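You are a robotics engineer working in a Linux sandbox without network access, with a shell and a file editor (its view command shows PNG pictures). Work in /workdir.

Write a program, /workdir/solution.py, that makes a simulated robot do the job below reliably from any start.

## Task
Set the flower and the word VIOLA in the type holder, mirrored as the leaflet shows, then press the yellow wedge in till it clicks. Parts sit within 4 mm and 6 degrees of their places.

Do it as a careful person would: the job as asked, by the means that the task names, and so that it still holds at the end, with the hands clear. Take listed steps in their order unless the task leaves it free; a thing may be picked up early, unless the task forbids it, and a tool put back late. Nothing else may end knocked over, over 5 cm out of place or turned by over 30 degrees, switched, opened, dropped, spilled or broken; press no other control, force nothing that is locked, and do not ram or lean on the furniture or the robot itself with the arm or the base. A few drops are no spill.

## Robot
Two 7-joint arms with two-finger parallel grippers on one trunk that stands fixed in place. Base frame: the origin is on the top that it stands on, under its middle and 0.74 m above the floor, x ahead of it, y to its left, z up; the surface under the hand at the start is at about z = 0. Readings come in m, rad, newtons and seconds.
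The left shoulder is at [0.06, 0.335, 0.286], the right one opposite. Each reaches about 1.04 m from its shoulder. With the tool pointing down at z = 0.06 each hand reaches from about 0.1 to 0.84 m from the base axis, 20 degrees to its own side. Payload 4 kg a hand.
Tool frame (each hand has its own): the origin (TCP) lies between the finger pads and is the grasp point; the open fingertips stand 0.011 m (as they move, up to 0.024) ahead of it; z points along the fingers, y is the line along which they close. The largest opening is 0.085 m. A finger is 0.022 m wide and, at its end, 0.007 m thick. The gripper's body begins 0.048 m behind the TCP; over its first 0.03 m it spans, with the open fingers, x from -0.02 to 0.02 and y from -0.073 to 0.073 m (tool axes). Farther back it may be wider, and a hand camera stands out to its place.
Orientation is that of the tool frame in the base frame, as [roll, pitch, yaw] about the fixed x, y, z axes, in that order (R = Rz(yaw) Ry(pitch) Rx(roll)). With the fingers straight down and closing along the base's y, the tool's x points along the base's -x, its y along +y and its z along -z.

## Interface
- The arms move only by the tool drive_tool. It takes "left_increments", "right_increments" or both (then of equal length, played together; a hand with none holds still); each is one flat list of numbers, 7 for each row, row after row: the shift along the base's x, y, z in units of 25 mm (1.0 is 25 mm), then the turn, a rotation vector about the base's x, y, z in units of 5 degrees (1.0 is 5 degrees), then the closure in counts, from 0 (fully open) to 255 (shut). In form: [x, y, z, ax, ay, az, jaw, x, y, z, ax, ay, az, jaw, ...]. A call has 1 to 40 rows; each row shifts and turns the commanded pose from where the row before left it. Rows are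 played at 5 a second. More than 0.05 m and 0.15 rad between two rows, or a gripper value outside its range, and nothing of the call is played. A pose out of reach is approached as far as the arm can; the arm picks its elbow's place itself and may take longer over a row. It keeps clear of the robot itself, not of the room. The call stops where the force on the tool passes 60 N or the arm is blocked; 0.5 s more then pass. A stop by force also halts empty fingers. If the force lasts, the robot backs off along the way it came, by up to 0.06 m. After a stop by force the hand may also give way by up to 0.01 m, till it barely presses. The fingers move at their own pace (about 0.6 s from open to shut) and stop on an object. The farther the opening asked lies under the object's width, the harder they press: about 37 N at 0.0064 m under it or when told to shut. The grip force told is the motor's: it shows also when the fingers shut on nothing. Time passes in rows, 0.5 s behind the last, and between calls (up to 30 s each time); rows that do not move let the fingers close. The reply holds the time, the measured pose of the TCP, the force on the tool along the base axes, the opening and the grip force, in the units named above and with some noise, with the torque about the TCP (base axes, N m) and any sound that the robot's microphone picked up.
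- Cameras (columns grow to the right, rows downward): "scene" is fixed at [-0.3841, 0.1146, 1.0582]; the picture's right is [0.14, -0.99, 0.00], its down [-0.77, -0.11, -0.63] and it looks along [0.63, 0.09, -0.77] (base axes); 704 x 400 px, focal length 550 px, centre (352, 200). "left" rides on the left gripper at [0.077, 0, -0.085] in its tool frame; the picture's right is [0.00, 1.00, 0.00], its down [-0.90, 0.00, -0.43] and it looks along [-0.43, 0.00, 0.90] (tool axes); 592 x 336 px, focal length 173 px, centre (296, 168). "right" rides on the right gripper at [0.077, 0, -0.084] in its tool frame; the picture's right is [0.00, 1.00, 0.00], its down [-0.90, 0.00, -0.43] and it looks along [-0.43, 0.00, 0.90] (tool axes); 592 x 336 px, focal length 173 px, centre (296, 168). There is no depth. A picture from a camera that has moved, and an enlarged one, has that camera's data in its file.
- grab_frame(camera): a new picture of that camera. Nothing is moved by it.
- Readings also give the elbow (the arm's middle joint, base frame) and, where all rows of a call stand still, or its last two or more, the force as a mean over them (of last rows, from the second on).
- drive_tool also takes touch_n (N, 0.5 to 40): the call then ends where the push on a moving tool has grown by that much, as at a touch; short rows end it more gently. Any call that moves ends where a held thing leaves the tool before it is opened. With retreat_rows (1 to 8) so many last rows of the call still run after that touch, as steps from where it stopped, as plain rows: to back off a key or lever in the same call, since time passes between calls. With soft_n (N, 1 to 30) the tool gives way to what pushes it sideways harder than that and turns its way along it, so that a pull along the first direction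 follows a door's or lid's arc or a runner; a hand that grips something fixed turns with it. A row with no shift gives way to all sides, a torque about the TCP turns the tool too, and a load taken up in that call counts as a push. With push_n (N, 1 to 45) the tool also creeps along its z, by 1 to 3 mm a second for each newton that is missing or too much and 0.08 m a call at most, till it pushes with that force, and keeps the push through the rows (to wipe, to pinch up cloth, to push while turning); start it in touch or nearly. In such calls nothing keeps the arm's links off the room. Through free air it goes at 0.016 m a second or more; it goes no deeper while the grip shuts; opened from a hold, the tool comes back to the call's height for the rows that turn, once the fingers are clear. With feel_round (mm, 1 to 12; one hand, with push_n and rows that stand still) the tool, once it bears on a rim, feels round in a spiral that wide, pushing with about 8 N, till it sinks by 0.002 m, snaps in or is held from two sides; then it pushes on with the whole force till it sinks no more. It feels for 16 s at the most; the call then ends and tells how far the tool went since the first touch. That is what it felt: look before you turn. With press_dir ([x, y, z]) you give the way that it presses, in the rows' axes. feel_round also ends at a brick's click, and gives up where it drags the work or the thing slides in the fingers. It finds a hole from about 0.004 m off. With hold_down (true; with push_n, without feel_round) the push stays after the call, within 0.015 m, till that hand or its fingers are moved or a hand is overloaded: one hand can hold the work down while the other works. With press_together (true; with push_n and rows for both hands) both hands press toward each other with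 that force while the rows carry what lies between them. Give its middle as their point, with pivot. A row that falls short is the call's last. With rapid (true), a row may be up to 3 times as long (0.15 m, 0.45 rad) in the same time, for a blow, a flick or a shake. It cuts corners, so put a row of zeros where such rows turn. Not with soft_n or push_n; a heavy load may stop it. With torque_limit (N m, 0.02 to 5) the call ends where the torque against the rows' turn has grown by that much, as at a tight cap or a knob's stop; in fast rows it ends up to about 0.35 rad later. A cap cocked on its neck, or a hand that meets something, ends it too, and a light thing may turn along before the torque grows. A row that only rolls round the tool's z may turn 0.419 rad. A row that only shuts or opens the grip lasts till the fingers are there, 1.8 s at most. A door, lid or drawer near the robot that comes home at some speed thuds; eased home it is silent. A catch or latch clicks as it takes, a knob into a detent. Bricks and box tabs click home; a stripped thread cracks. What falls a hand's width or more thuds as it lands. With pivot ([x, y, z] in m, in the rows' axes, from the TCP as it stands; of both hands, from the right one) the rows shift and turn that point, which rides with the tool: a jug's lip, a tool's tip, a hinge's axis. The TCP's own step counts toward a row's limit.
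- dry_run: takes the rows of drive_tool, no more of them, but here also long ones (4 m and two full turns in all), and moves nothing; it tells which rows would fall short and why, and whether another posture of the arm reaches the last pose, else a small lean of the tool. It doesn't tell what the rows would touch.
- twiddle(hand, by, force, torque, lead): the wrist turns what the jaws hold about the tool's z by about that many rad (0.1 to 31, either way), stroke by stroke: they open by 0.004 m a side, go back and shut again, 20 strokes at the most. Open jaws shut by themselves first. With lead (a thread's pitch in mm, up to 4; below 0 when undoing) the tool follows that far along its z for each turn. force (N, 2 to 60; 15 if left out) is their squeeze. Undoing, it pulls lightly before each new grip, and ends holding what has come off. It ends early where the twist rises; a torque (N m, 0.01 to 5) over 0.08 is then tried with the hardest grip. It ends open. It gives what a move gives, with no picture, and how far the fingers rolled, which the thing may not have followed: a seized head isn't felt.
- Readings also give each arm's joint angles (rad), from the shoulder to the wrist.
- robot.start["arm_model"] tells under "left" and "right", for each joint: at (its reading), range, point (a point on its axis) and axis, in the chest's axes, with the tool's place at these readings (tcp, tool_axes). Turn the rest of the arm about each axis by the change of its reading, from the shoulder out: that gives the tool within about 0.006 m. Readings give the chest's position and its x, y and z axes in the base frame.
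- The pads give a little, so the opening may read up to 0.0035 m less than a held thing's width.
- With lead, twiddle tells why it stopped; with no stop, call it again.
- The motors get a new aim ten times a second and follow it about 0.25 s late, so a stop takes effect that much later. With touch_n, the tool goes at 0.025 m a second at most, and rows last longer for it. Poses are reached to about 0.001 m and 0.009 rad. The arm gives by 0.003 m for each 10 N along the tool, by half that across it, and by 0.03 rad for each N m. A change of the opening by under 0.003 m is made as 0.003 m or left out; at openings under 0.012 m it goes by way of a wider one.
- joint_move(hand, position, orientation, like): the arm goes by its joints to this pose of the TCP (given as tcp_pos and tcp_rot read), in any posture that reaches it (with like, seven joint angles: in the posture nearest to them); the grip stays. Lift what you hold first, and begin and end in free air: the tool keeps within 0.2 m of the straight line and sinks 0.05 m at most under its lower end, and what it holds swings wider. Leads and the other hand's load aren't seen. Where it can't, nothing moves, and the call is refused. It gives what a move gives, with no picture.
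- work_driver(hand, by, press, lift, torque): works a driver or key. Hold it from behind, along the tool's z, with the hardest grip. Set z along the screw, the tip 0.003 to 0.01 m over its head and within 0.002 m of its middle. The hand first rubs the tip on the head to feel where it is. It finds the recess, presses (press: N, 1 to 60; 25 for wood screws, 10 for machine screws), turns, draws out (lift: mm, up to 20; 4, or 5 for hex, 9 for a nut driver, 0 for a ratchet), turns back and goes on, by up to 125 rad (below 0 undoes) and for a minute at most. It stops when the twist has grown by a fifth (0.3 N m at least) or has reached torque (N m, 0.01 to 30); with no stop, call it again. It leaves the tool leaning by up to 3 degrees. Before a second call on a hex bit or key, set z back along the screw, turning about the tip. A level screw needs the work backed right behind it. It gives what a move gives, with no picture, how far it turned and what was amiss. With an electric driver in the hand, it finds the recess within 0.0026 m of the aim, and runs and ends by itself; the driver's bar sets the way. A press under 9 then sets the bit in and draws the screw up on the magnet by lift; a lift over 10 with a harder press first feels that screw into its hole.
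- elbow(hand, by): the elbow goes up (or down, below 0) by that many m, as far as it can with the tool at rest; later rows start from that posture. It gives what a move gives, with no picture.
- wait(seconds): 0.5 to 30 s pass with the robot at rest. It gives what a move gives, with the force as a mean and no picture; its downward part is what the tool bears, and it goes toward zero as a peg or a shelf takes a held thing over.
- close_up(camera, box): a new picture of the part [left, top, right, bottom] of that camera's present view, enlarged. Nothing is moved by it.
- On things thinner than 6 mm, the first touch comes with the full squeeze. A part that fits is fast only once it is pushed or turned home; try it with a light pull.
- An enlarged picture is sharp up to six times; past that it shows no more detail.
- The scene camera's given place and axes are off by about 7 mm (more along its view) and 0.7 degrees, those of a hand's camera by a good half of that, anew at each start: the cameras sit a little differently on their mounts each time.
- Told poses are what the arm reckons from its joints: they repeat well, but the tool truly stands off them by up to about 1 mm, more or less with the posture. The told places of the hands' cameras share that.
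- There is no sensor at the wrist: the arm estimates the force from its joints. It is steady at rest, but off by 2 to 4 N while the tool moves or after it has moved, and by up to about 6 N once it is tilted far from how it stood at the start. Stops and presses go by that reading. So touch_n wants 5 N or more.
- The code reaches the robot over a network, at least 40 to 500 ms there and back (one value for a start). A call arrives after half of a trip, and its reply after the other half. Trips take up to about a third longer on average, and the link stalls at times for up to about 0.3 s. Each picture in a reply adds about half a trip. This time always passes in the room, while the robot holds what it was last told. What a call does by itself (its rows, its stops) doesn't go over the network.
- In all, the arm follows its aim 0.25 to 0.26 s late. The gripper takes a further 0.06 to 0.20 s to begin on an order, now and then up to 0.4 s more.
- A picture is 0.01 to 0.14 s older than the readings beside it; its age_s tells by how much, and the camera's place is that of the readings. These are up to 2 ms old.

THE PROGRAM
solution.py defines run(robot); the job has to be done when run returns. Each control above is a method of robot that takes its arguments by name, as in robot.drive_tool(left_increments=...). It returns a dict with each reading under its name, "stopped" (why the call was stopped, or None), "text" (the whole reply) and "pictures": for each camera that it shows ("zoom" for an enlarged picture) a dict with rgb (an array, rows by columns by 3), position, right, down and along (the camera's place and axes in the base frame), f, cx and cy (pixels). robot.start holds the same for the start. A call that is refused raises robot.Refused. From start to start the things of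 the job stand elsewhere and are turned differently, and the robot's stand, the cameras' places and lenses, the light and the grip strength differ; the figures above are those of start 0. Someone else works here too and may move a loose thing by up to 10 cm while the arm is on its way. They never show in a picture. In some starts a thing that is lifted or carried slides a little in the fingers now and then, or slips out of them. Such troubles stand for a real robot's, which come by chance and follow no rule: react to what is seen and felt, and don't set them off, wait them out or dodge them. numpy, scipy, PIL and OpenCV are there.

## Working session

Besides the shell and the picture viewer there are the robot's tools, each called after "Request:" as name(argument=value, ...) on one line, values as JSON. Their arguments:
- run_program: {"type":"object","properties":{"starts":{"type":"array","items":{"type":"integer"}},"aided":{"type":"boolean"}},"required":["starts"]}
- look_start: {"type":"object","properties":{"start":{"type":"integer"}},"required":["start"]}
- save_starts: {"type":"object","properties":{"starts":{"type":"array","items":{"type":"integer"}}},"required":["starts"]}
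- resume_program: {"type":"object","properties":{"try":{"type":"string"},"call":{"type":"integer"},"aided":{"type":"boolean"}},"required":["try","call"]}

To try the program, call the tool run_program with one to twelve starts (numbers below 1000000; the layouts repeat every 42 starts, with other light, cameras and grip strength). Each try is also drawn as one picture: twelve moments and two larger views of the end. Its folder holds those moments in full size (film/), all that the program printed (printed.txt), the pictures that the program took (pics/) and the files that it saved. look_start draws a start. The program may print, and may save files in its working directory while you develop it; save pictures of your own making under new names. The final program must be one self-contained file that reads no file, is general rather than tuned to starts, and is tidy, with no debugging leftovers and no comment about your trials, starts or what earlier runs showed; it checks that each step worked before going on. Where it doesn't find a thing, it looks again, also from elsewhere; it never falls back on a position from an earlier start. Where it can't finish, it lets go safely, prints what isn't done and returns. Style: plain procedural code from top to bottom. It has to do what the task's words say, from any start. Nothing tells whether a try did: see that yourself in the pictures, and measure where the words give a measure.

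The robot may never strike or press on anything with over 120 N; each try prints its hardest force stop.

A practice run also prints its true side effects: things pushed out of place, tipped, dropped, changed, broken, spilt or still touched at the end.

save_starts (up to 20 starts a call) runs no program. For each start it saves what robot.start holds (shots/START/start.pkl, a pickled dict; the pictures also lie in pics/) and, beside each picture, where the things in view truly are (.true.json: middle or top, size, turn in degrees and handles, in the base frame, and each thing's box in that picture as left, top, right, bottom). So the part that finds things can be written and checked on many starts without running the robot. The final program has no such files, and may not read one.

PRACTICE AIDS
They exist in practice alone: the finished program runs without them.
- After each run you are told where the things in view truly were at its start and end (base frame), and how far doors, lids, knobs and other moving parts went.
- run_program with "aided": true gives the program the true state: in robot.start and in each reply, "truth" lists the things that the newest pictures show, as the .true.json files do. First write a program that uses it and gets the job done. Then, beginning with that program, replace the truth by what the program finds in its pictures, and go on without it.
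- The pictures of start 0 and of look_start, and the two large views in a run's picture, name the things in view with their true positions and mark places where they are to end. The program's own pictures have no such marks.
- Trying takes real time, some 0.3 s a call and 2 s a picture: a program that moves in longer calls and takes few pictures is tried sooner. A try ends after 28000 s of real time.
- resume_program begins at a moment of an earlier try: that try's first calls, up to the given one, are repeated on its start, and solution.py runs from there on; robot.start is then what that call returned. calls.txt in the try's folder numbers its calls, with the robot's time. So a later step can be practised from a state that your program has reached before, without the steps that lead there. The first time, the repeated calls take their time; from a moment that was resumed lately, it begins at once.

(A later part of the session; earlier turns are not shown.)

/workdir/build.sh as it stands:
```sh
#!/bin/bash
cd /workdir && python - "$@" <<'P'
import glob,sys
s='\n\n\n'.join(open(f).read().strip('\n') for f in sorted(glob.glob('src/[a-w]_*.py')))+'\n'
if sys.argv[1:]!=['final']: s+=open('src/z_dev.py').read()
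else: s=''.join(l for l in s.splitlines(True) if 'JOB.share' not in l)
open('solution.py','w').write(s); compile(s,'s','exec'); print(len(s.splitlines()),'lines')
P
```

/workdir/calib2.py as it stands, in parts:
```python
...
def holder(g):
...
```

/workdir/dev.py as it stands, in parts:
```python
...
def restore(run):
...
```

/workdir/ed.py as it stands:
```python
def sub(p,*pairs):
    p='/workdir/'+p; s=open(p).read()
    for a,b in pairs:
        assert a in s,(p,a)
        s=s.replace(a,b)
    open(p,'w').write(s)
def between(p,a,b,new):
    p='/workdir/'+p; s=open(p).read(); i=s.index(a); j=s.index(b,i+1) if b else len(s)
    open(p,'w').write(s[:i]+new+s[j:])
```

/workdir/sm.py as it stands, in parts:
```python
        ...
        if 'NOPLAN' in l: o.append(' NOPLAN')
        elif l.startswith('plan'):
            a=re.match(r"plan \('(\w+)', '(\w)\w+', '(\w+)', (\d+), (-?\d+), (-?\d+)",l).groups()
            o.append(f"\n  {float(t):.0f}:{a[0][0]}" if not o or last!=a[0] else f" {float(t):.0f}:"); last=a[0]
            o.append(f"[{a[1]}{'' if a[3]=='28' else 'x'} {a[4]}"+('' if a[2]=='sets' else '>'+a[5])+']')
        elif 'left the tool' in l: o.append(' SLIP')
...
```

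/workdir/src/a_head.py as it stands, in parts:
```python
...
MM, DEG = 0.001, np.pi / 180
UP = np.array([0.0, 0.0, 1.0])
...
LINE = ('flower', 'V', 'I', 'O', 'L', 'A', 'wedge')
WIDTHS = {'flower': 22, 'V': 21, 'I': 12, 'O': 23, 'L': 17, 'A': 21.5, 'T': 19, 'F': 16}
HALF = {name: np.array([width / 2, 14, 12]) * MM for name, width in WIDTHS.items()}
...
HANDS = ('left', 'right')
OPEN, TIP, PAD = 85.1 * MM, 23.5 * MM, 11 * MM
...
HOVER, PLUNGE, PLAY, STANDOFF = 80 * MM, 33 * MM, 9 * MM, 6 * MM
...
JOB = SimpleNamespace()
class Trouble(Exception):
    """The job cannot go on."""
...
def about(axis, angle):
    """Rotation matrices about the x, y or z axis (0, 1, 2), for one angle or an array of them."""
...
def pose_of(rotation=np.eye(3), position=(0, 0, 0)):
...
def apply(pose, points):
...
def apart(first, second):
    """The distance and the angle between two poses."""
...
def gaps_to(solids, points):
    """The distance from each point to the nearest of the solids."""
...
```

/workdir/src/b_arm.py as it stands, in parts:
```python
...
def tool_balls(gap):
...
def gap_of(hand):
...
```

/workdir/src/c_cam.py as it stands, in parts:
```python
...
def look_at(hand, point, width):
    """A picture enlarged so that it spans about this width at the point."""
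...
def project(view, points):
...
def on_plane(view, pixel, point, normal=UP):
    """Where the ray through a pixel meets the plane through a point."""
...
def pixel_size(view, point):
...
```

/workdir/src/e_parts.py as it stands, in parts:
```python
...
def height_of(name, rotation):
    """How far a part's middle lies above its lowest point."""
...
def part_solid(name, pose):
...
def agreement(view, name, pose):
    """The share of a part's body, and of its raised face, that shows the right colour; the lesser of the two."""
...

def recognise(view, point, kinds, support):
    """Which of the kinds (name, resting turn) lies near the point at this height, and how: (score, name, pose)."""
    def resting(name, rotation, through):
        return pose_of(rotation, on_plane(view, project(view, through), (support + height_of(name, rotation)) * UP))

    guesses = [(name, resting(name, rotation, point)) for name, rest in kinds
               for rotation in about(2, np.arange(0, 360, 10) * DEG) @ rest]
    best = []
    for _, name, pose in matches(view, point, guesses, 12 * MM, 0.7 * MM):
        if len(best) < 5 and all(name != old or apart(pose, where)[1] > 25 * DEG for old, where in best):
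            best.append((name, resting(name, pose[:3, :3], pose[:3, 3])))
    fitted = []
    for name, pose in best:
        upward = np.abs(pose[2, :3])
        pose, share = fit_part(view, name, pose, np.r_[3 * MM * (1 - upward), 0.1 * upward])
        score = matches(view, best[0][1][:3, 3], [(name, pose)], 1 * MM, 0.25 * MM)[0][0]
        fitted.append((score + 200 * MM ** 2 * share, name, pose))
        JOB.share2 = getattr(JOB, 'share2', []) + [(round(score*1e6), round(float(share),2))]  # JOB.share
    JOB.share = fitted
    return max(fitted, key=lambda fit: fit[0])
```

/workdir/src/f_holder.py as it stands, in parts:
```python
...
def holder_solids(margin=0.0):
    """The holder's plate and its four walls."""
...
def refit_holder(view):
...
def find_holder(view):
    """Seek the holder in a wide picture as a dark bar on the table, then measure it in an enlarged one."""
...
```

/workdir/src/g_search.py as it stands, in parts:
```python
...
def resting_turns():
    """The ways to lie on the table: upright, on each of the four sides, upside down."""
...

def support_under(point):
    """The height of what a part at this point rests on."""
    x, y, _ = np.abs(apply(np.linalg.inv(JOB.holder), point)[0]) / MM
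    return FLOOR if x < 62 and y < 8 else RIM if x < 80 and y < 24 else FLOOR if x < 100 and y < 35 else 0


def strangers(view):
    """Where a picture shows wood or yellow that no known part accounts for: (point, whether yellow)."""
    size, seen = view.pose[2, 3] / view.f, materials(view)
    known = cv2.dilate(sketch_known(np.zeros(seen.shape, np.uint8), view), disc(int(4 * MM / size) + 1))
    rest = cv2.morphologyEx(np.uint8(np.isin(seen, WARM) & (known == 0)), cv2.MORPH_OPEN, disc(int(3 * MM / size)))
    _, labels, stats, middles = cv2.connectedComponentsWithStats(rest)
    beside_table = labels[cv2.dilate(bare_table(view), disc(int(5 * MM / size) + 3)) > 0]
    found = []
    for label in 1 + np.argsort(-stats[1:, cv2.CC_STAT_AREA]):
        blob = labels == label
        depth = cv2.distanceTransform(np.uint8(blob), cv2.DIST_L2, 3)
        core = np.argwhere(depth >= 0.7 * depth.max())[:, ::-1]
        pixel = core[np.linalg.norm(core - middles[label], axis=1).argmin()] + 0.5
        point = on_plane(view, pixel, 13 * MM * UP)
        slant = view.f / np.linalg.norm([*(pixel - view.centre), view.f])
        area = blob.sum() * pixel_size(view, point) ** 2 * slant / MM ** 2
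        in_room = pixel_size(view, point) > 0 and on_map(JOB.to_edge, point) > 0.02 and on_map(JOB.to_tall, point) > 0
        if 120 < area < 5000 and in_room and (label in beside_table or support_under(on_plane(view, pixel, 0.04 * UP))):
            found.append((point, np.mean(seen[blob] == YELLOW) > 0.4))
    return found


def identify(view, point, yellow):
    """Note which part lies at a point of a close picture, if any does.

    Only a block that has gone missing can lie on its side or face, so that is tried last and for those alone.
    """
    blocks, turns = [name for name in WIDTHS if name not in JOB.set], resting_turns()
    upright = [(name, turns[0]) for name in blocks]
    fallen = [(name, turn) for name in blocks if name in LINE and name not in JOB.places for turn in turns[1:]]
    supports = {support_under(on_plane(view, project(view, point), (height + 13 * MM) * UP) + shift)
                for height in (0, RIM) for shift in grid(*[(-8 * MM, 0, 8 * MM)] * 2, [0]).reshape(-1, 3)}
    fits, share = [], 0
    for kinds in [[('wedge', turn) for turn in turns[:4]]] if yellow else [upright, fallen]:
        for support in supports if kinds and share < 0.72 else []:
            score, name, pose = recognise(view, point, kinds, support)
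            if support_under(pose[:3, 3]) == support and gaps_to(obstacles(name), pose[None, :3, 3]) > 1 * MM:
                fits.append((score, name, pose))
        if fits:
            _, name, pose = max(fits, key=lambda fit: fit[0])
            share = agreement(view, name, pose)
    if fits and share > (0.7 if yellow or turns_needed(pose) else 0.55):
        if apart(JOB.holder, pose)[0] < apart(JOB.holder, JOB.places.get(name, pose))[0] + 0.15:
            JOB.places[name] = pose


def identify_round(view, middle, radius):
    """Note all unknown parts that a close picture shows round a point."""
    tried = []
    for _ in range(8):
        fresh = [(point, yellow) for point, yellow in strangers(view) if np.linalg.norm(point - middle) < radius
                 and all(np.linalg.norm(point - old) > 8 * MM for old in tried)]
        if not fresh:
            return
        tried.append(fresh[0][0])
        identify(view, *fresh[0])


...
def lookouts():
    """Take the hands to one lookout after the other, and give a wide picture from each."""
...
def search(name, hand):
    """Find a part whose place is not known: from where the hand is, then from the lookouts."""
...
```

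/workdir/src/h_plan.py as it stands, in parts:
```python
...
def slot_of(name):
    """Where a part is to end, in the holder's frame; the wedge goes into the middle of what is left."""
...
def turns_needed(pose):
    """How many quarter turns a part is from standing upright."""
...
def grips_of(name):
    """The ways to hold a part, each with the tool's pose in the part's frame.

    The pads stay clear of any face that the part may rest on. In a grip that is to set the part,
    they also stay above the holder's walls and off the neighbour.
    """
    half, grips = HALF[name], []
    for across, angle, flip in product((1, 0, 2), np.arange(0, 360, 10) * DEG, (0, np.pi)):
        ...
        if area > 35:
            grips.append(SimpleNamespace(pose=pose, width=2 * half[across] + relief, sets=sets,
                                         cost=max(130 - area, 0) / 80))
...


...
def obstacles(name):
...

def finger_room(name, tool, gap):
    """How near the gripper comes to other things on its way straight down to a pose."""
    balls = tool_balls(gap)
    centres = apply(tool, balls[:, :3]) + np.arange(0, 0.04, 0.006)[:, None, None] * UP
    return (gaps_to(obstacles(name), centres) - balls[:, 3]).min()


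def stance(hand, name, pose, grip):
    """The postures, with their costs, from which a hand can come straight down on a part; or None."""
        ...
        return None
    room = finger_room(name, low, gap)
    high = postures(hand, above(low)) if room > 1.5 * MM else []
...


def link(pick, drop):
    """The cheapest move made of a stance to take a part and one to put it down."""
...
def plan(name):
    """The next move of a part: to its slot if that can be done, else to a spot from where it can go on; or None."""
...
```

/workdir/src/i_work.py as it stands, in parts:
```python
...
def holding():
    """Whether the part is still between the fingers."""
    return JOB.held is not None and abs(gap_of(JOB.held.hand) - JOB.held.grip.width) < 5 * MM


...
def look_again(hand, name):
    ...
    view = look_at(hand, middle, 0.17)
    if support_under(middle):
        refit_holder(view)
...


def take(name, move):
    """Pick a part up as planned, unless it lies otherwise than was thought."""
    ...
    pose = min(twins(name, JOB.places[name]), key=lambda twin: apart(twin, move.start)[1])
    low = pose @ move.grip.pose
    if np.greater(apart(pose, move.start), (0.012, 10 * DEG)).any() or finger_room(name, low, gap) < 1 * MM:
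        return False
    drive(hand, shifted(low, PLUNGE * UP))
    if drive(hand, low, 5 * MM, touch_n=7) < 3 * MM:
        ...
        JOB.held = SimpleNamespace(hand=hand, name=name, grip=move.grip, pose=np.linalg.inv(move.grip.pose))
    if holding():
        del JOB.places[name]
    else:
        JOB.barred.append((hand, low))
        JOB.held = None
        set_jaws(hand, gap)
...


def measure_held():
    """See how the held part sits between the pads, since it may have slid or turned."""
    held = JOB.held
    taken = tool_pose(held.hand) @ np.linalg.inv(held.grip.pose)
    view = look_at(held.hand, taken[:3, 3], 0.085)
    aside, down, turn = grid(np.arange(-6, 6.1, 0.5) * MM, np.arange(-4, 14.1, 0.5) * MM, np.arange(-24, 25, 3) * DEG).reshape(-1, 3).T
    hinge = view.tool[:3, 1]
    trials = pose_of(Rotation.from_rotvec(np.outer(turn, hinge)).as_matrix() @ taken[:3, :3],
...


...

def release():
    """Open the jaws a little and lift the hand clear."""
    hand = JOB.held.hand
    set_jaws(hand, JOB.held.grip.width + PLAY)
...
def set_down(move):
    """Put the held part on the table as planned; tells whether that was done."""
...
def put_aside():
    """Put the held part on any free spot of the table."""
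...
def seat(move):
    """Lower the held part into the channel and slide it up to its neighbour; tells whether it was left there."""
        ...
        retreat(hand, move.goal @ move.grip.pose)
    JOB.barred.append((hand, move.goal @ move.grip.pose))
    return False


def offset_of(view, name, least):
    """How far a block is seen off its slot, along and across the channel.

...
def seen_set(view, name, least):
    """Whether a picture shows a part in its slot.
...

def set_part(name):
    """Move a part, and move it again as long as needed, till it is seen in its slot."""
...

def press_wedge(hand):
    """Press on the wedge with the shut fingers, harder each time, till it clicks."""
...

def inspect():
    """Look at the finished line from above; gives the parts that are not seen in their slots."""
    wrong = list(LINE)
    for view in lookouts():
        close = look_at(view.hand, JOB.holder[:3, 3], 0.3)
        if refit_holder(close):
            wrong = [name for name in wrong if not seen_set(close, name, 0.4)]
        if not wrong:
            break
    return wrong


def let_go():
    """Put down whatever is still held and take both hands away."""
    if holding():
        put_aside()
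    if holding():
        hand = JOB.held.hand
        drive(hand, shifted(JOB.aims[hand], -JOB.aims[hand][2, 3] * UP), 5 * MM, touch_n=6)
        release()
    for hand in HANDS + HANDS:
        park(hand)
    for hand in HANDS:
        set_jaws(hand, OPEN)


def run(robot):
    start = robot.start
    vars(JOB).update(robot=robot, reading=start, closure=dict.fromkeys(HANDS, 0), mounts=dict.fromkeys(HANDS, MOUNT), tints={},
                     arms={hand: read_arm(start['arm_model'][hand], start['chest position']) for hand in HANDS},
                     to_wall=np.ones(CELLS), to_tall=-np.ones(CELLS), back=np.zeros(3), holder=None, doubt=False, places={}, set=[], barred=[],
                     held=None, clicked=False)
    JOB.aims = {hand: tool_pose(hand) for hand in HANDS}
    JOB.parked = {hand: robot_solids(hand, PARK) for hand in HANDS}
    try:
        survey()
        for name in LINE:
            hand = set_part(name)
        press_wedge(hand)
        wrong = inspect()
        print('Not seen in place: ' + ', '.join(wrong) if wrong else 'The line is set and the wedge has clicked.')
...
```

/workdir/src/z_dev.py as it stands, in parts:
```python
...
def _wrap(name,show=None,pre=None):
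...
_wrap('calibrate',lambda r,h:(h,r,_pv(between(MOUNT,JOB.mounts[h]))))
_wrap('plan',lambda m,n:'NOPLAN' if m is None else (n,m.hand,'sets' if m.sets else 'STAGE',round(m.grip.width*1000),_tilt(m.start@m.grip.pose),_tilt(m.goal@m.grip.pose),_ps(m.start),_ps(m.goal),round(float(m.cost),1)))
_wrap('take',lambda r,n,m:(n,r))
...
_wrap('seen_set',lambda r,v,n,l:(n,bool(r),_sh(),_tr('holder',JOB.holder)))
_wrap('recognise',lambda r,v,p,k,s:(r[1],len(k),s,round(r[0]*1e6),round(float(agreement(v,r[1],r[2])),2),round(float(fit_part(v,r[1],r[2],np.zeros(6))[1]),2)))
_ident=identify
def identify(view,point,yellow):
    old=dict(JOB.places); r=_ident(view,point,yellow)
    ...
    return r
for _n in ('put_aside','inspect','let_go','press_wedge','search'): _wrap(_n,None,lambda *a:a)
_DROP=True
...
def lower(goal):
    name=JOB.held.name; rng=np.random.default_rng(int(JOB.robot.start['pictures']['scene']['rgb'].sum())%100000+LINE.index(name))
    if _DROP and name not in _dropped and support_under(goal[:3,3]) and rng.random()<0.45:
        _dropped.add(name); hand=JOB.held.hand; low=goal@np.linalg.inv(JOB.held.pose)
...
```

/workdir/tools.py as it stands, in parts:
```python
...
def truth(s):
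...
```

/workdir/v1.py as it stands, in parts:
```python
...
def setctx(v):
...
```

```bash
cd /workdir && cp -r src /tmp/src_bak2 && python - <<'P'
from ed import *
# --- recognising
sub('src/e_parts.py',
('''def recognise(view, point, kinds, support):
    """Which of the kinds (name, resting turn) lies near the point at this height, and how: (score, name, pose)."""''',
'''def recognise(view, point, kinds):
    """Which of the kinds (name, resting turn) lies on the table near the point, and how: (score, name, pose)."""'''),
("(support + height_of(name, rotation)) * UP","height_of(name, rotation) * UP"),
("""        JOB.share2 = getattr(JOB, 'share2', []) + [(round(score*1e6), round(float(share),2))]  # JOB.share
    JOB.share = fitted
""",""))
# --- finding
between('src/g_search.py','def support_under(','def strangers(','''def resting_point(view, pixel):
    """Where the middle of a part seen at this pixel lies: on the table, in the channel, on its rim or on the line."""
    points = np.array([on_plane(view, pixel, height * MM * UP) for height in (13, 29, 40, 55)])
    below = holder_solids() + [part_solid(name, JOB.holder @ slot_of(name)) for name in JOB.set]
    return points[np.append(gaps_to(below, points[:3]) > 4 * MM, True).argmax()]


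def on_holder(point):
    return point[2] > 20 * MM


''')
sub('src/g_search.py',("point = on_plane(view, pixel, 13 * MM * UP)","point = resting_point(view, pixel)"),
("(label in beside_table or support_under(on_plane(view, pixel, 0.04 * UP)))","(label in beside_table or on_holder(point))"),
("""        if 120 < area < 5000 and in_room""","""        thick = depth.max() * pixel_size(view, point) > 4 * MM
        if 120 < area < 5000 and in_room"""),
("(label in beside_table or on_holder(point))","(thick if on_holder(point) else label in beside_table)"))
between('src/g_search.py','def identify(','def identify_round(','''def identify(view, point, yellow):
    """Note which part lies at a point of a close picture, if any does.

    Only a block that has gone missing can lie on its side or face, so that is tried last and for those
    alone. What lies on the holder may be askew in any way; it is taken for the part that is to be set next.
    """
    blocks, turns = [name for name in WIDTHS if name not in JOB.set], resting_turns()
    if on_holder(point):
        name = LINE[len(JOB.set)]
        if yellow == (name == 'wedge'):
            JOB.places.setdefault(name, pose_of(JOB.holder[:3, :3], point))
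        return
    upright = [(name, turns[0]) for name in blocks]
    fallen = [(name, turn) for name in blocks if name in LINE and name not in JOB.places for turn in turns[1:]]
    fits, share = [], 0
    for kinds in [[('wedge', turn) for turn in turns[:4]]] if yellow else [upright, fallen]:
        if kinds and share < 0.72:
            fits.append(recognise(view, point, kinds))
            _, name, pose = max(fits, key=lambda fit: fit[0])
            share = agreement(view, name, pose)
    apart_from_others = gaps_to(obstacles(name), pose[None, :3, 3]) > 1 * MM
    near_enough = apart(JOB.holder, pose)[0] < apart(JOB.holder, JOB.places.get(name, pose))[0] + 0.15
    if share > (0.7 if yellow or turns_needed(pose) else 0.55) and apart_from_others and near_enough:
        JOB.places[name] = pose


''')
# --- planning
sub('src/h_plan.py',("width=2 * half[across] + relief, sets=sets,","width=2 * half[across] + relief, sets=sets, blind=False,"),
('''def finger_room(name, tool, gap):
    """How near the gripper comes to other things on its way straight down to a pose."""
    balls = tool_balls(gap)
''','''def finger_room(name, tool, grip):
    """How near the gripper comes to other things on its way straight down to a pose, and as it shuts in a blind grip."""
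    balls = np.vstack([tool_balls(gap) for gap in [grip.width + PLAY] + [30 * MM, 10 * MM] * grip.blind])
'''),("room = finger_room(name, low, gap)","room = finger_room(name, low, grip)"))
open('src/h_plan.py','a').write('''

def blind_grips(name, pose):
    """Wide grips for a part whose turn is not known, each as deep and as central as the things round it allow.

    The jaws rather shut across the channel; after each miss, the other direction is preferred.
    """
    shifts = sorted(product((0, -4, 4, -8, 8), [0], (-10, -6, -2, 2)), key=lambda shift: abs(shift[0]) + shift[2])
    for quarter, tilt, width in product(range(4), np.arange(-30, 31, 15) * DEG, (45, 36, 28)):
        for shift in shifts:
            tip = pose_of(about(2, quarter * 90 * DEG)) @ pose_of(about(1, np.pi + tilt), np.multiply(shift, MM))
            grip = SimpleNamespace(pose=tip @ pose_of(position=-TIP * UP), width=width * MM, sets=False, blind=True,
                                   cost=(abs(shift[0]) + shift[2] - width) / 8 + 5 * ((quarter + JOB.misses) % 2))
            if finger_room(name, pose @ grip.pose, grip) > 1.5 * MM:
                yield grip
                break


def plan_rescue(name):
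    """A move that only picks up a part which lies askew; or None."""
    pose = pose_of(JOB.holder[:3, :3], JOB.places[name][:3, 3])
    ways = filter(None, (stance(hand, name, pose, grip) for grip in blind_grips(name, pose) for hand in HANDS))
    return min((link(pick, pick) for pick in ways), key=lambda move: move.cost, default=None)
''')
# --- handling
sub('src/i_work.py',
("""    return JOB.held is not None and abs(gap_of(JOB.held.hand) - JOB.held.grip.width) < 5 * MM
""","""    if JOB.held is None:
        return False
    gap, grip = gap_of(JOB.held.hand), JOB.held.grip
    return (6 * MM if grip.blind else grip.width - 5 * MM) < gap < grip.width + 5 * MM
"""),
("if support_under(middle):","if on_holder(middle):"),
("""    low = pose @ move.grip.pose
    if np.greater(apart(pose, move.start), (0.012, 10 * DEG)).any() or finger_room(name, low, gap) < 1 * MM:
        return False
""","""    distance, angle = apart(pose, move.start)
    low = (move.start if move.grip.blind else pose) @ move.grip.pose
    moved = distance > 4 * MM if move.grip.blind else distance > 12 * MM or angle > 10 * DEG
    if moved or finger_room(name, low, move.grip) < 1 * MM:
        return False
"""),
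("""    if holding():
        del JOB.places[name]
    else:
        JOB.barred.append((hand, low))
""","""    JOB.misses = 0 if holding() else JOB.misses + 1
    if holding():
        del JOB.places[name]
    else:
        JOB.barred.append((hand, low))
"""),
("""    measure_held()
    height = lower(move.goal)
    if holding() and height < 6 * MM:
        release()
        JOB.places[name] = move.goal
        return True
""","""    if not move.grip.blind:
        measure_held()
    height = lower(move.goal)
    if holding() and height < 20 * MM:
        release()
        if not move.grip.blind:
            JOB.places[name] = move.goal
        return True
"""),
("""            release()
            JOB.places[name] = JOB.holder @ slot
""","""            release()
"""),
("""    JOB.barred.append((hand, move.goal @ move.grip.pose))
    return False


def offset_of""","""    JOB.barred.append((hand, move.goal @ move.grip.pose))
    JOB.doubt = True
    return False


def offset_of"""),
("""        for name in LINE:
            hand = set_part(name)
        press_wedge(hand)
""","""        press_wedge(set_line())
"""),
("held=None, clicked=False)","misses=0, held=None, clicked=False)"))
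between('src/i_work.py','def inspect(','def let_go','')
between('src/i_work.py','def set_part(','def press_wedge','''def inspect():
    """Look at the line from above; gives those of the parts set so far that are not seen in their slots."""
    wrong = list(JOB.set)
    for view in lookouts():
        close = look_at(view.hand, JOB.holder[:3, 3], 0.3)
        if refit_holder(close):
            wrong = [name for name in wrong if not seen_set(close, name, 0.4)]
        if not wrong:
            break
    return wrong


def review():
    """After a mishap at the holder, find it anew and take back the last blocks that are no longer in place."""
    if not any(find_holder(view) for view in lookouts()):
        raise Trouble('the type holder is not to be seen')
    wrong = inspect()
    while JOB.set and JOB.set[-1] in wrong:
        JOB.set.pop()
    JOB.doubt = False


def next_move(name):
    """A planned move for a part that lies flat on the table, else a rescue; or None."""
    if on_holder(JOB.places[name][:3, 3]):
        return plan_rescue(name)
    return plan_rescue(name) or plan(name) if JOB.misses > 1 else plan(name) or plan_rescue(name)


def set_line():
    """Move part after part, each as often as needed, till all are seen in their slots; gives the hand used last."""
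    hand, fresh_starts = None, 4
    for _ in range(90):
        if JOB.doubt:
            review()
        name = LINE[len(JOB.set)]
        search(name, hand)
        move = next_move(name)
        if move is None:
            if not fresh_starts:
                raise Trouble(f'the {name} cannot be reached')
            hand, fresh_starts, JOB.barred = None, fresh_starts - 1, []
            del JOB.places[name]
            continue
        hand = move.hand
        if take(name, move):
            if move.grip.blind:
                JOB.doubt = True
            elif not move.sets:
                set_down(move)
            elif seat(move) and seen_set(look_at(hand, move.goal[:3, 3], 0.16), name, 0.65):
                JOB.set.append(name)
        if holding():
            put_aside()
        if holding():
            break
        if len(JOB.set) == len(LINE):
            return hand
        JOB.held = None
    raise Trouble(f'the {name} could not be set')


''')
sub('src/z_dev.py',("lambda r,v,p,k,s:(r[1],len(k),s,","lambda r,v,p,k:(r[1],len(k),"),("support_under(goal[:3,3])","on_holder(goal[:3,3])"),
("_wrap('plan',lambda m,n:'NOPLAN' if m is None else (n,m.hand,'sets' if m.sets else 'STAGE',","_wrap('next_move',lambda m,n:'NOPLAN' if m is None else (n,m.hand,'sets' if m.sets else 'BLIND' if m.grip.blind else 'STAGE',"),
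("('put_aside','inspect',","('put_aside','review','inspect',"))
sub('sm.py',("l.startswith('plan')","l.startswith(('plan','next_move'))"),('r"plan \\(','r"\\w+ \\('),("""('' if a[2]=='sets' else '>'+a[5])""","""('' if a[2]=='sets' else ' BLIND'+a[3] if a[2]=='BLIND' else '>'+a[5])"""))
P
./build.sh; grep -n "support_under\|set_part" src/*.py; cat > t28.py <<'P'
# replay the finding of strays and the rescue plans on the forced drops
from v1 import *
ims=[]
for run in sorted(glob.glob('runs/022*')):
    L=restore(run[5:]); n=0
    for i,v in enumerate(L[:-1]):
        if v.who not in('look_again','scan') or len(v.ctx['set'])>6: continue
        name=LINE[len(v.ctx['set'])]; t=[t for k,t in v.truth.items() if NM.get(k)==name]
        if not t or t[0]['centre'][2]<0.02: continue
        setctx(v); JOB.places.pop(name,None); JOB.held=None; JOB.misses=0; JOB.barred=[]
        for k in list(JOB.places):
            if JOB.places[k][2,3]>0.02: del JOB.places[k]
        c=np.array(t[0]['centre']); S=[(p,y) for p,y in strangers(v) if np.linalg.norm(p-c)<0.05]
        if np.abs(project(v,c)-(296,168)).max()>160: continue
        o=f'{run[9:]} {v.name} {v.who} {name} z{c[2]*1000:.0f} cam{(between(JOB.holder,v.pose)[:3,3]*100).round()} '
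        for p,y in S: o+=f' err{((p-c)@JOB.holder[:3,:3]*1000).round()} {y}'
        if S and v.who=='scan' and n<2:
            n+=1; identify(v,*S[0])
            if name in JOB.places:
                t0=time.time(); m=plan_rescue(name)
                if m: T=between(JOB.holder,m.start@m.grip.pose); o+=f' -> {m.hand} w{m.grip.width} tip{(apply(T,TIP*UP)[0]*1000).round()} y{T[:3,1].round(1)} z{T[:3,2].round(1)} face{(slot_of(name)[0,3]+HALF[name][0])*1000:.0f} {time.time()-t0:.1f}s'
                else: o+=' NONE'
        print(o)
P
OMP_NUM_THREADS=1 python t28.py 2>&1 | grep -v Gimbal | sed 's/\. / /g; s/\.\]/]/g; s/  */ /g' | cut -c1-200
```

```text
1481 lines
start42 26r scan V z34 cam[10 -1 21] err[-1 1 -5] False -> right w0.045 tip[21 2 31] y[-0 -1 0] z[-0 -0 -1] face45 0.8s
start42 29l scan V z34 cam[-12 -0 58] err[-0 3 -5] False -> right w0.045 tip[24 2 31] y[ 0 1 -0] z[ 0 -0 -1] face45 0.8s
start43 31r scan V z30 cam[-6 0 21] err[-2 1 -1] False -> right w0.045 tip[24 1 31] y[-0 1 -0] z[ 0 0 -1] face45 0.8s
start43 35l scan V z30 cam[19 11 58] err[ 2 -3 -1] False -> right w0.045 tip[23 -0 31] y[-0 -1 0] z[-0 -0 -1] face45 0.8s
start45 78r scan wedge z40 cam[-14 0 22] err[ -5 1 -11] True -> right w0.045 tip[-66 5 31] y[ 0 1 -0] z[ 0 -0 -1] face-50 0.9s
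start45 81l scan wedge z40 cam[-29 25 58] err[ -4 1 -11] True -> right w0.045 tip[-66 1 27] y[ 0 1 -0] z[ 0 -0 -1] face-50 0.9s
start45 84r scan wedge z40 cam[37 24 58] err[-5 2 -0] True
start45 87l scan wedge z40 cam[-9 16 46] err[ -1 -2 -11] True
start45 90l scan wedge z40 cam[-29 25 58] err[ -4 1 -11] True
start45 93r scan wedge z40 cam[37 24 58] err[-4 2 -0] True
start45 96l scan wedge z40 cam[-9 16 46] err[ -1 -2 -11] True
start45 99l scan wedge z40 cam[-29 25 58] err[ -5 2 -11] True
start45 102r scan wedge z40 cam[37 24 58] err[-4 2 -0] True
start47 26r scan V z34 cam[-4 -1 22] err[-1 1 -5] False -> left w0.045 tip[27 3 31] y[-0 1 -0] z[ 0 -0 -1] face45 0.8s
start47 33l scan V z34 cam[ -7 -49 58] err[-5 5 -5] False -> left w0.045 tip[25 7 31] y[ 0 1 -0] z[ 0 -0 -1] face45 0.8s
start47 34l scan V z34 cam[ -7 -49 58] err[-5 5 -5] False
start47 39r scan V z34 cam[-7 16 58] err[-3 -0 -5] False
start47 45l scan V z34 cam[ -7 -49 58] err[-5 4 -5] False
start47 46l scan V z34 cam[ -7 -49 58] err[-4 6 -5] False
start48 30r scan I z33 cam[-7 0 22] err[ 1 -0 -4] False -> right w0.045 tip[ 8 -1 31] y[0 1 0] z[ 0 -0 -1] face24 0.8s
start48 33l scan I z33 cam[-16 1 57] err[ 3 1 -4] False -> right w0.045 tip[ 5 -2 31] y[-0 1 0] z[ 0 0 -1] face24 0.8s
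start51 22l scan flower z29 cam[14 0 22] err[ 1 -0 0] False -> left w0.045 tip[42 0 31] y[-0 -1 0] z[-0 -0 -1] face67 0.9s
start51 23l look_again flower z29 cam[12 0 22] err[ 0 -1 0] False
start51 31r scan V z32 cam[11 0 21] err[ 2 -1 -3] False -> right w0.045 tip[ 6 1 31] y[-0 -1 0] z[-0 -0 -1] face45 0.9s
start51 35l scan V z32 cam[-29 27 58] err[ 2 2 -3] False
start51 36l look_again V z32 cam[ 1 -4 24] err[-0 -1 -3] False
start51 41l scan V z32 cam[-29 27 58] err[ 2 2 -3] False
start55 22l scan flower z34 cam[14 0 21] err[-2 1 -5] False -> left w0.045 tip[37 2 27] y[-0 -1 -0] z[-0 0 -1] face67 0.9s
start55 23l look_again flower z34 cam[ 9 5 21] err[-1 -0 -5] False
start55 24l look_again flower z34 cam[ 4 8 21] err[-1 -0 -5] False
start55 28l scan flower z34 cam[-25 21 58] err[-1 0 -5] False -> right w0.045 tip[39 1 27] y[0 1 0] z[ 0 0 -1] face67 0.9s
start55 32l scan flower z34 cam[-25 21 58] err[ 0 -1 -5] False
start55 36r scan flower z34 cam[41 20 57] err[-4 -0 -5] False
start55 38r look_again flower z34 cam[ 5 -8 21] err[-0 0 -5] False
start55 39r look_again flower z34 cam[-3 -2 21] err[ 1 -0 -5] False
start55 40r look_again flower z34 cam[11 0 21] err[-2 0 -5] False
start55 41r look_again flower z34 cam[11 2 21] err[-3 -0 -5] False
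start55 60r scan O z30 cam[-5 -0 19] err[ 2 4 -1] False
start55 61r look_again O z30 cam[-3 -5 22] err[-1 0 -1] False
start55 62l look_again O z30 cam[-3 12 14] err[-0 -5 -1] False
start55 63l look_again O z30 cam[-3 12 14] err[-0 -5 -1] False
start55 77r scan A z34 cam[-10 -0 23] err[ 1 0 -5] False
start55 78r look_again A z34 cam[-12 1 21] err[ 1 -0 -5] False
start55 79r look_again A z29 cam[-11 0 23] err[-1 -0 -0] False
start55 80r look_again A z29 cam[-13 -0 21] err[-0 -0 -0] False
start57 28l scan flower z41 cam[15 0 20] err[ 1 0 -1] False -> right w0.045 tip[ 23 -18 30] y[0 1 0] z[ 0 0 -1] face67 0.7s
start57 29r look_again flower z41 cam[-5 -1 21] err[ 2 -0 -1] False
start57 45r scan I z30 cam[-6 -1 21] err[ 2 0 -1] False -> right w0.045 tip[-7 8 31] y[-0 1 -0] z[ 0 0 -1] face24 0.8s
start57 49l scan I z30 cam[-20 12 58] err[ 2 3 -1] False
start57 53l scan I z30 cam[-20 12 58] err[ 2 3 -1] False
start57 54l look_again I z30 cam[-4 1 25] err[ 4 0 -1] False
start57 64r scan O z34 cam[-7 -0 21] err[ 1 2 -5] False
start57 68l scan O z34 cam[-20 12 58] err[ 0 4 -5] False
```

```bash
cd /workdir && python - <<'P'
from ed import *
sub('src/h_plan.py',("product((0, -4, 4, -8, 8), [0], (-10, -6, -2, 2))","product(range(-12, 13, 3), [0], (-10, -5, -1, 2))"))
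P
./build.sh
```

```text
1481 lines
```

Request:
run_program(starts=[42,43,45,47,48,51,55,57], aided=true)

```text
start 42: the program ran to its end; ended at 776 s after 493 calls; force stops 0; side effects: none; picture: runs/023_start42/film.png
truly, at the start (base frame, m): type holder middle [0.308, 0.234, 0.014], turned -132.0 degrees; flower block middle [0.416, 0.234, 0.013], turned 175.0 degrees; letter v block middle [0.363, 0.163, 0.013], turned 55.0 degrees; letter i block middle [0.286, 0.096, 0.013], turned -150.0 degrees; letter o block middle [0.461, 0.166, 0.013], turned 60.0 degrees; letter l block middle [0.185, 0.266, 0.013], turned 13.0 degrees; letter a block middle [0.21, 0.057, 0.013], turned -108.0 degrees; yellow wedge middle [0.374, 0.421, 0.008], turned -67.0 degrees; leaflet middle [0.567, 0.051, 0.133], turned -140.0 degrees; letter t block middle [0.437, 0.398, 0.013], turned -131.0 degrees; letter f block middle [0.14, 0.1, 0.013], turned -141.0 degrees
truly, at the end (base frame, m): type holder middle [0.308, 0.234, 0.014], turned -132.0 degrees; flower block middle [0.271, 0.192, 0.029], turned -131.0 degrees; letter v block middle [0.285, 0.208, 0.029], turned -131.0 degrees; letter i block middle [0.296, 0.22, 0.029], turned 49.0 degrees; letter o block middle [0.308, 0.233, 0.029], turned -131.0 degrees; letter l block middle [0.321, 0.248, 0.029], turned -131.0 degrees; letter a block middle [0.334, 0.263, 0.029], turned -131.0 degrees; yellow wedge middle [0.348, 0.278, 0.031], turned -131.0 degrees
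The line is set and the wedge has clicked.

start 43: the program ran to its end; ended at 922 s after 470 calls; force stops 0; side effects: none; picture: runs/023_start43/film.png
truly, at the start (base frame, m): type holder middle [0.293, 0.128, 0.014], turned 36.0 degrees; flower block middle [0.359, 0.335, 0.013], turned 13.0 degrees; letter v block middle [0.2, 0.323, 0.013], turned 129.0 degrees; letter i block middle [0.317, 0.368, 0.013], turned -40.0 degrees; letter o block middle [0.383, 0.251, 0.013], turned 35.0 degrees; letter l block middle [0.239, 0.232, 0.013], turned -123.0 degrees; letter a block middle [0.083, 0.142, 0.013], turned -68.0 degrees; yellow wedge middle [0.23, 0.403, 0.008], turned -9.0 degrees; letter t block middle [0.437, 0.397, 0.013], turned -131.0 degrees; leaflet middle [0.604, 0.063, 0.133], turned -129.0 degrees; letter f block middle [0.14, 0.1, 0.013], turned -141.0 degrees
truly, at the end (base frame, m): type holder middle [0.293, 0.128, 0.014], turned 37.0 degrees; flower block middle [0.338, 0.161, 0.029], turned 37.0 degrees; letter v block middle [0.321, 0.148, 0.029], turned 37.0 degrees; letter i block middle [0.307, 0.139, 0.029], turned -143.0 degrees; letter o block middle [0.294, 0.128, 0.029], turned 37.0 degrees; letter l block middle [0.278, 0.116, 0.029], turned 37.0 degrees; letter a block middle [0.262, 0.105, 0.029], turned 37.0 degrees; yellow wedge middle [0.245, 0.093, 0.031], turned 37.0 degrees
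The line is set and the wedge has clicked.

start 45: the program ran to its end; ended at 478 s after 269 calls; force stops 0; side effects: none; picture: runs/023_start45/film.png
truly, at the start (base frame, m): type holder middle [0.14, 0.035, 0.014], turned -89.0 degrees; flower block middle [0.181, 0.292, 0.013], turned -130.0 degrees; letter v block middle [0.243, 0.071, 0.013], turned 16.0 degrees; letter i block middle [0.23, 0.001, 0.013], turned -117.0 degrees; letter o block middle [0.367, 0.179, 0.013], turned -47.0 degrees; letter l block middle [0.272, -0.189, 0.013], turned 74.0 degrees; letter a block middle [0.163, -0.108, 0.013], turned 92.0 degrees; yellow wedge middle [0.38, 0.118, 0.008], turned -131.0 degrees; leaflet middle [0.548, -0.03, 0.133], turned -85.0 degrees; letter f block middle [0.228, -0.23, 0.013], turned -96.0 degrees; letter t block middle [0.228, 0.19, 0.013], turned -86.0 degrees
truly, at the end (base frame, m): type holder middle [0.14, 0.035, 0.014], turned -89.0 degrees; flower block middle [0.141, -0.022, 0.029], turned -89.0 degrees; letter v block middle [0.14, 0.0, 0.029], turned -89.0 degrees; letter i block middle [0.141, 0.016, 0.029], turned -89.0 degrees; letter o block middle [0.14, 0.034, 0.029], turned -89.0 degrees; letter l block middle [0.14, 0.054, 0.029], turned -89.0 degrees; letter a block middle [0.139, 0.073, 0.029], turned -89.0 degrees; yellow wedge middle [0.139, 0.094, 0.031], turned 91.0 degrees
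The line is set and the wedge has clicked.

start 47: the program ran to its end; ended at 682 s after 366 calls; force stops 0; side effects: none; picture: runs/023_start47/film.png
truly, at the start (base frame, m): type holder middle [0.32, -0.164, 0.014], turned -180.0 degrees; flower block middle [0.202, -0.022, 0.013], turned -30.0 degrees; letter v block middle [0.194, 0.203, 0.013], turned 4.0 degrees; letter i block middle [0.373, -0.254, 0.013], turned 153.0 degrees; letter o block middle [0.281, -0.002, 0.013], turned -54.0 degrees; letter l block middle [0.256, 0.089, 0.013], turned 79.0 degrees; letter a block middle [0.323, -0.254, 0.013], turned 82.0 degrees; yellow wedge middle [0.079, -0.107, 0.008], turned 145.0 degrees; leaflet middle [0.574, -0.102, 0.133], turned -91.0 degrees
truly, at the end (base frame, m): type holder middle [0.32, -0.164, 0.014], turned -180.0 degrees; flower block middle [0.264, -0.164, 0.029], turned -180.0 degrees; letter v block middle [0.285, -0.164, 0.029], turned -180.0 degrees; letter i block middle [0.302, -0.164, 0.029], turned -180.0 degrees; letter o block middle [0.319, -0.164, 0.029], turned 0.0 degrees; letter l block middle [0.339, -0.164, 0.029], turned -179.0 degrees; letter a block middle [0.359, -0.164, 0.029], turned -179.0 degrees; yellow wedge middle [0.379, -0.164, 0.031], turned -180.0 degrees
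The line is set and the wedge has clicked.

start 48: the program ran to its end; ended at 560 s after 342 calls; force stops 0; side effects: none; picture: runs/023_start48/film.png
truly, at the start (base frame, m): type holder middle [0.271, 0.225, 0.014], turned -134.0 degrees; flower block middle [0.469, 0.221, 0.013], turned 118.0 degrees; letter v block middle [0.407, 0.186, 0.013], turned -90.0 degrees; letter i block middle [0.187, 0.104, 0.013], turned 70.0 degrees; letter o block middle [0.52, 0.317, 0.013], turned 105.0 degrees; letter l block middle [0.233, 0.052, 0.013], turned -87.0 degrees; letter a block middle [0.326, 0.108, 0.013], turned 13.0 degrees; yellow wedge middle [0.202, 0.295, 0.008], turned 55.0 degrees; leaflet middle [0.516, 0.013, 0.133], turned -143.0 degrees; letter f block middle [0.14, 0.1, 0.013], turned -141.0 degrees; letter t block middle [0.437, 0.398, 0.013], turned -131.0 degrees
truly, at the end (base frame, m): type holder middle [0.271, 0.225, 0.014], turned -134.0 degrees; flower block middle [0.232, 0.184, 0.029], turned -134.0 degrees; letter v block middle [0.247, 0.199, 0.029], turned -134.0 degrees; letter i block middle [0.259, 0.211, 0.029], turned -134.0 degrees; letter o block middle [0.271, 0.224, 0.029], turned 46.0 degrees; letter l block middle [0.285, 0.238, 0.029], turned -134.0 degrees; letter a block middle [0.309, 0.155, 0.013], turned 46.0 degrees; yellow wedge middle [0.202, 0.295, 0.008], turned 55.0 degrees
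Not done, because the A could not be set. Still to set: A, wedge.

start 51: the program ran to its end; ended at 852 s after 490 calls; force stops 0; side effects: none; picture: runs/023_start51/film.png
truly, at the start (base frame, m): type holder middle [0.184, -0.004, 0.014], turned -78.0 degrees; flower block middle [0.385, 0.264, 0.013], turned 57.0 degrees; letter v block middle [0.022, 0.091, 0.013], turned 117.0 degrees; letter i block middle [0.268, -0.159, 0.013], turned -36.0 degrees; letter o block middle [0.082, -0.043, 0.013], turned -65.0 degrees; letter l block middle [0.317, -0.173, 0.013], turned -84.0 degrees; letter a block middle [0.012, -0.121, 0.013], turned 179.0 degrees; yellow wedge middle [0.045, 0.177, 0.008], turned 152.0 degrees; leaflet middle [0.547, -0.023, 0.133], turned -92.0 degrees; letter t block middle [0.178, 0.24, 0.013], turned -86.0 degrees
truly, at the end (base frame, m): type holder middle [0.184, -0.004, 0.014], turned -79.0 degrees; flower block middle [0.195, -0.06, 0.029], turned -79.0 degrees; letter v block middle [0.191, -0.039, 0.029], turned -79.0 degrees; letter i block middle [0.188, -0.022, 0.029], turned -79.0 degrees; letter o block middle [0.185, -0.005, 0.029], turned -79.0 degrees; letter l block middle [0.181, 0.015, 0.029], turned -79.0 degrees; letter a block middle [0.176, 0.033, 0.029], turned -79.0 degrees; yellow wedge middle [0.173, 0.054, 0.031], turned -79.0 degrees
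The line is set and the wedge has clicked.

start 55: the program ran to its end; ended at 901 s after 558 calls; force stops 0; side effects: none; picture: runs/023_start55/film.png
truly, at the start (base frame, m): type holder middle [0.188, 0.08, 0.014], turned -90.0 degrees; flower block middle [0.257, 0.054, 0.013], turned 15.0 degrees; letter v block middle [0.336, 0.23, 0.013], turned 173.0 degrees; letter i block middle [0.108, 0.014, 0.013], turned 176.0 degrees; letter o block middle [0.219, 0.246, 0.013], turned 80.0 degrees; letter l block middle [0.369, -0.05, 0.013], turned 4.0 degrees; letter a block middle [0.263, -0.106, 0.013], turned 10.0 degrees; yellow wedge middle [0.208, 0.359, 0.008], turned 0.0 degrees; leaflet middle [0.544, -0.004, 0.133], turned -104.0 degrees; letter f block middle [0.178, -0.13, 0.013], turned -96.0 degrees; letter t block middle [0.178, 0.29, 0.013], turned -86.0 degrees
truly, at the end (base frame, m): type holder middle [0.188, 0.08, 0.014], turned -90.0 degrees; flower block middle [0.188, 0.024, 0.029], turned -90.0 degrees; letter v block middle [0.188, 0.045, 0.029], turned -90.0 degrees; letter i block middle [0.188, 0.062, 0.029], turned 90.0 degrees; letter o block middle [0.188, 0.079, 0.029], turned -90.0 degrees; letter l block middle [0.188, 0.099, 0.029], turned -90.0 degrees; letter a block middle [0.188, 0.119, 0.029], turned -90.0 degrees; yellow wedge middle [0.188, 0.139, 0.031], turned -90.0 degrees
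The line is set and the wedge has clicked.

start 57: the program ran to its end; ended at 636 s after 443 calls; force stops 0; side effects: none; picture: runs/023_start57/film.png
truly, at the start (base frame, m): type holder middle [0.235, 0.151, 0.014], turned -100.0 degrees; flower block middle [0.231, 0.312, 0.013], turned -90.0 degrees; letter v block middle [0.373, 0.227, 0.013], turned 104.0 degrees; letter i block middle [0.413, 0.133, 0.013], turned -35.0 degrees; letter o block middle [0.32, 0.161, 0.013], turned -76.0 degrees; letter l block middle [0.125, 0.114, 0.013], turned -45.0 degrees; letter a block middle [0.403, 0.268, 0.013], turned -88.0 degrees; yellow wedge middle [0.343, 0.021, 0.008], turned 21.0 degrees; leaflet middle [0.581, 0.139, 0.133], turned -95.0 degrees; letter f block middle [0.228, -0.03, 0.013], turned -96.0 degrees; letter t block middle [0.228, 0.39, 0.013], turned -86.0 degrees
truly, at the end (base frame, m): type holder middle [0.236, 0.151, 0.014], turned -100.0 degrees; flower block middle [0.226, 0.095, 0.029], turned -100.0 degrees; letter v block middle [0.229, 0.116, 0.029], turned -100.0 degrees; letter i block middle [0.232, 0.133, 0.029], turned -99.0 degrees; letter o block middle [0.235, 0.15, 0.029], turned 81.0 degrees; letter l block middle [0.239, 0.17, 0.029], turned -100.0 degrees; letter a block middle [0.242, 0.189, 0.029], turned -99.0 degrees; yellow wedge middle [0.245, 0.209, 0.031], turned -98.0 degrees
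The line is set and the wedge has clicked.
```

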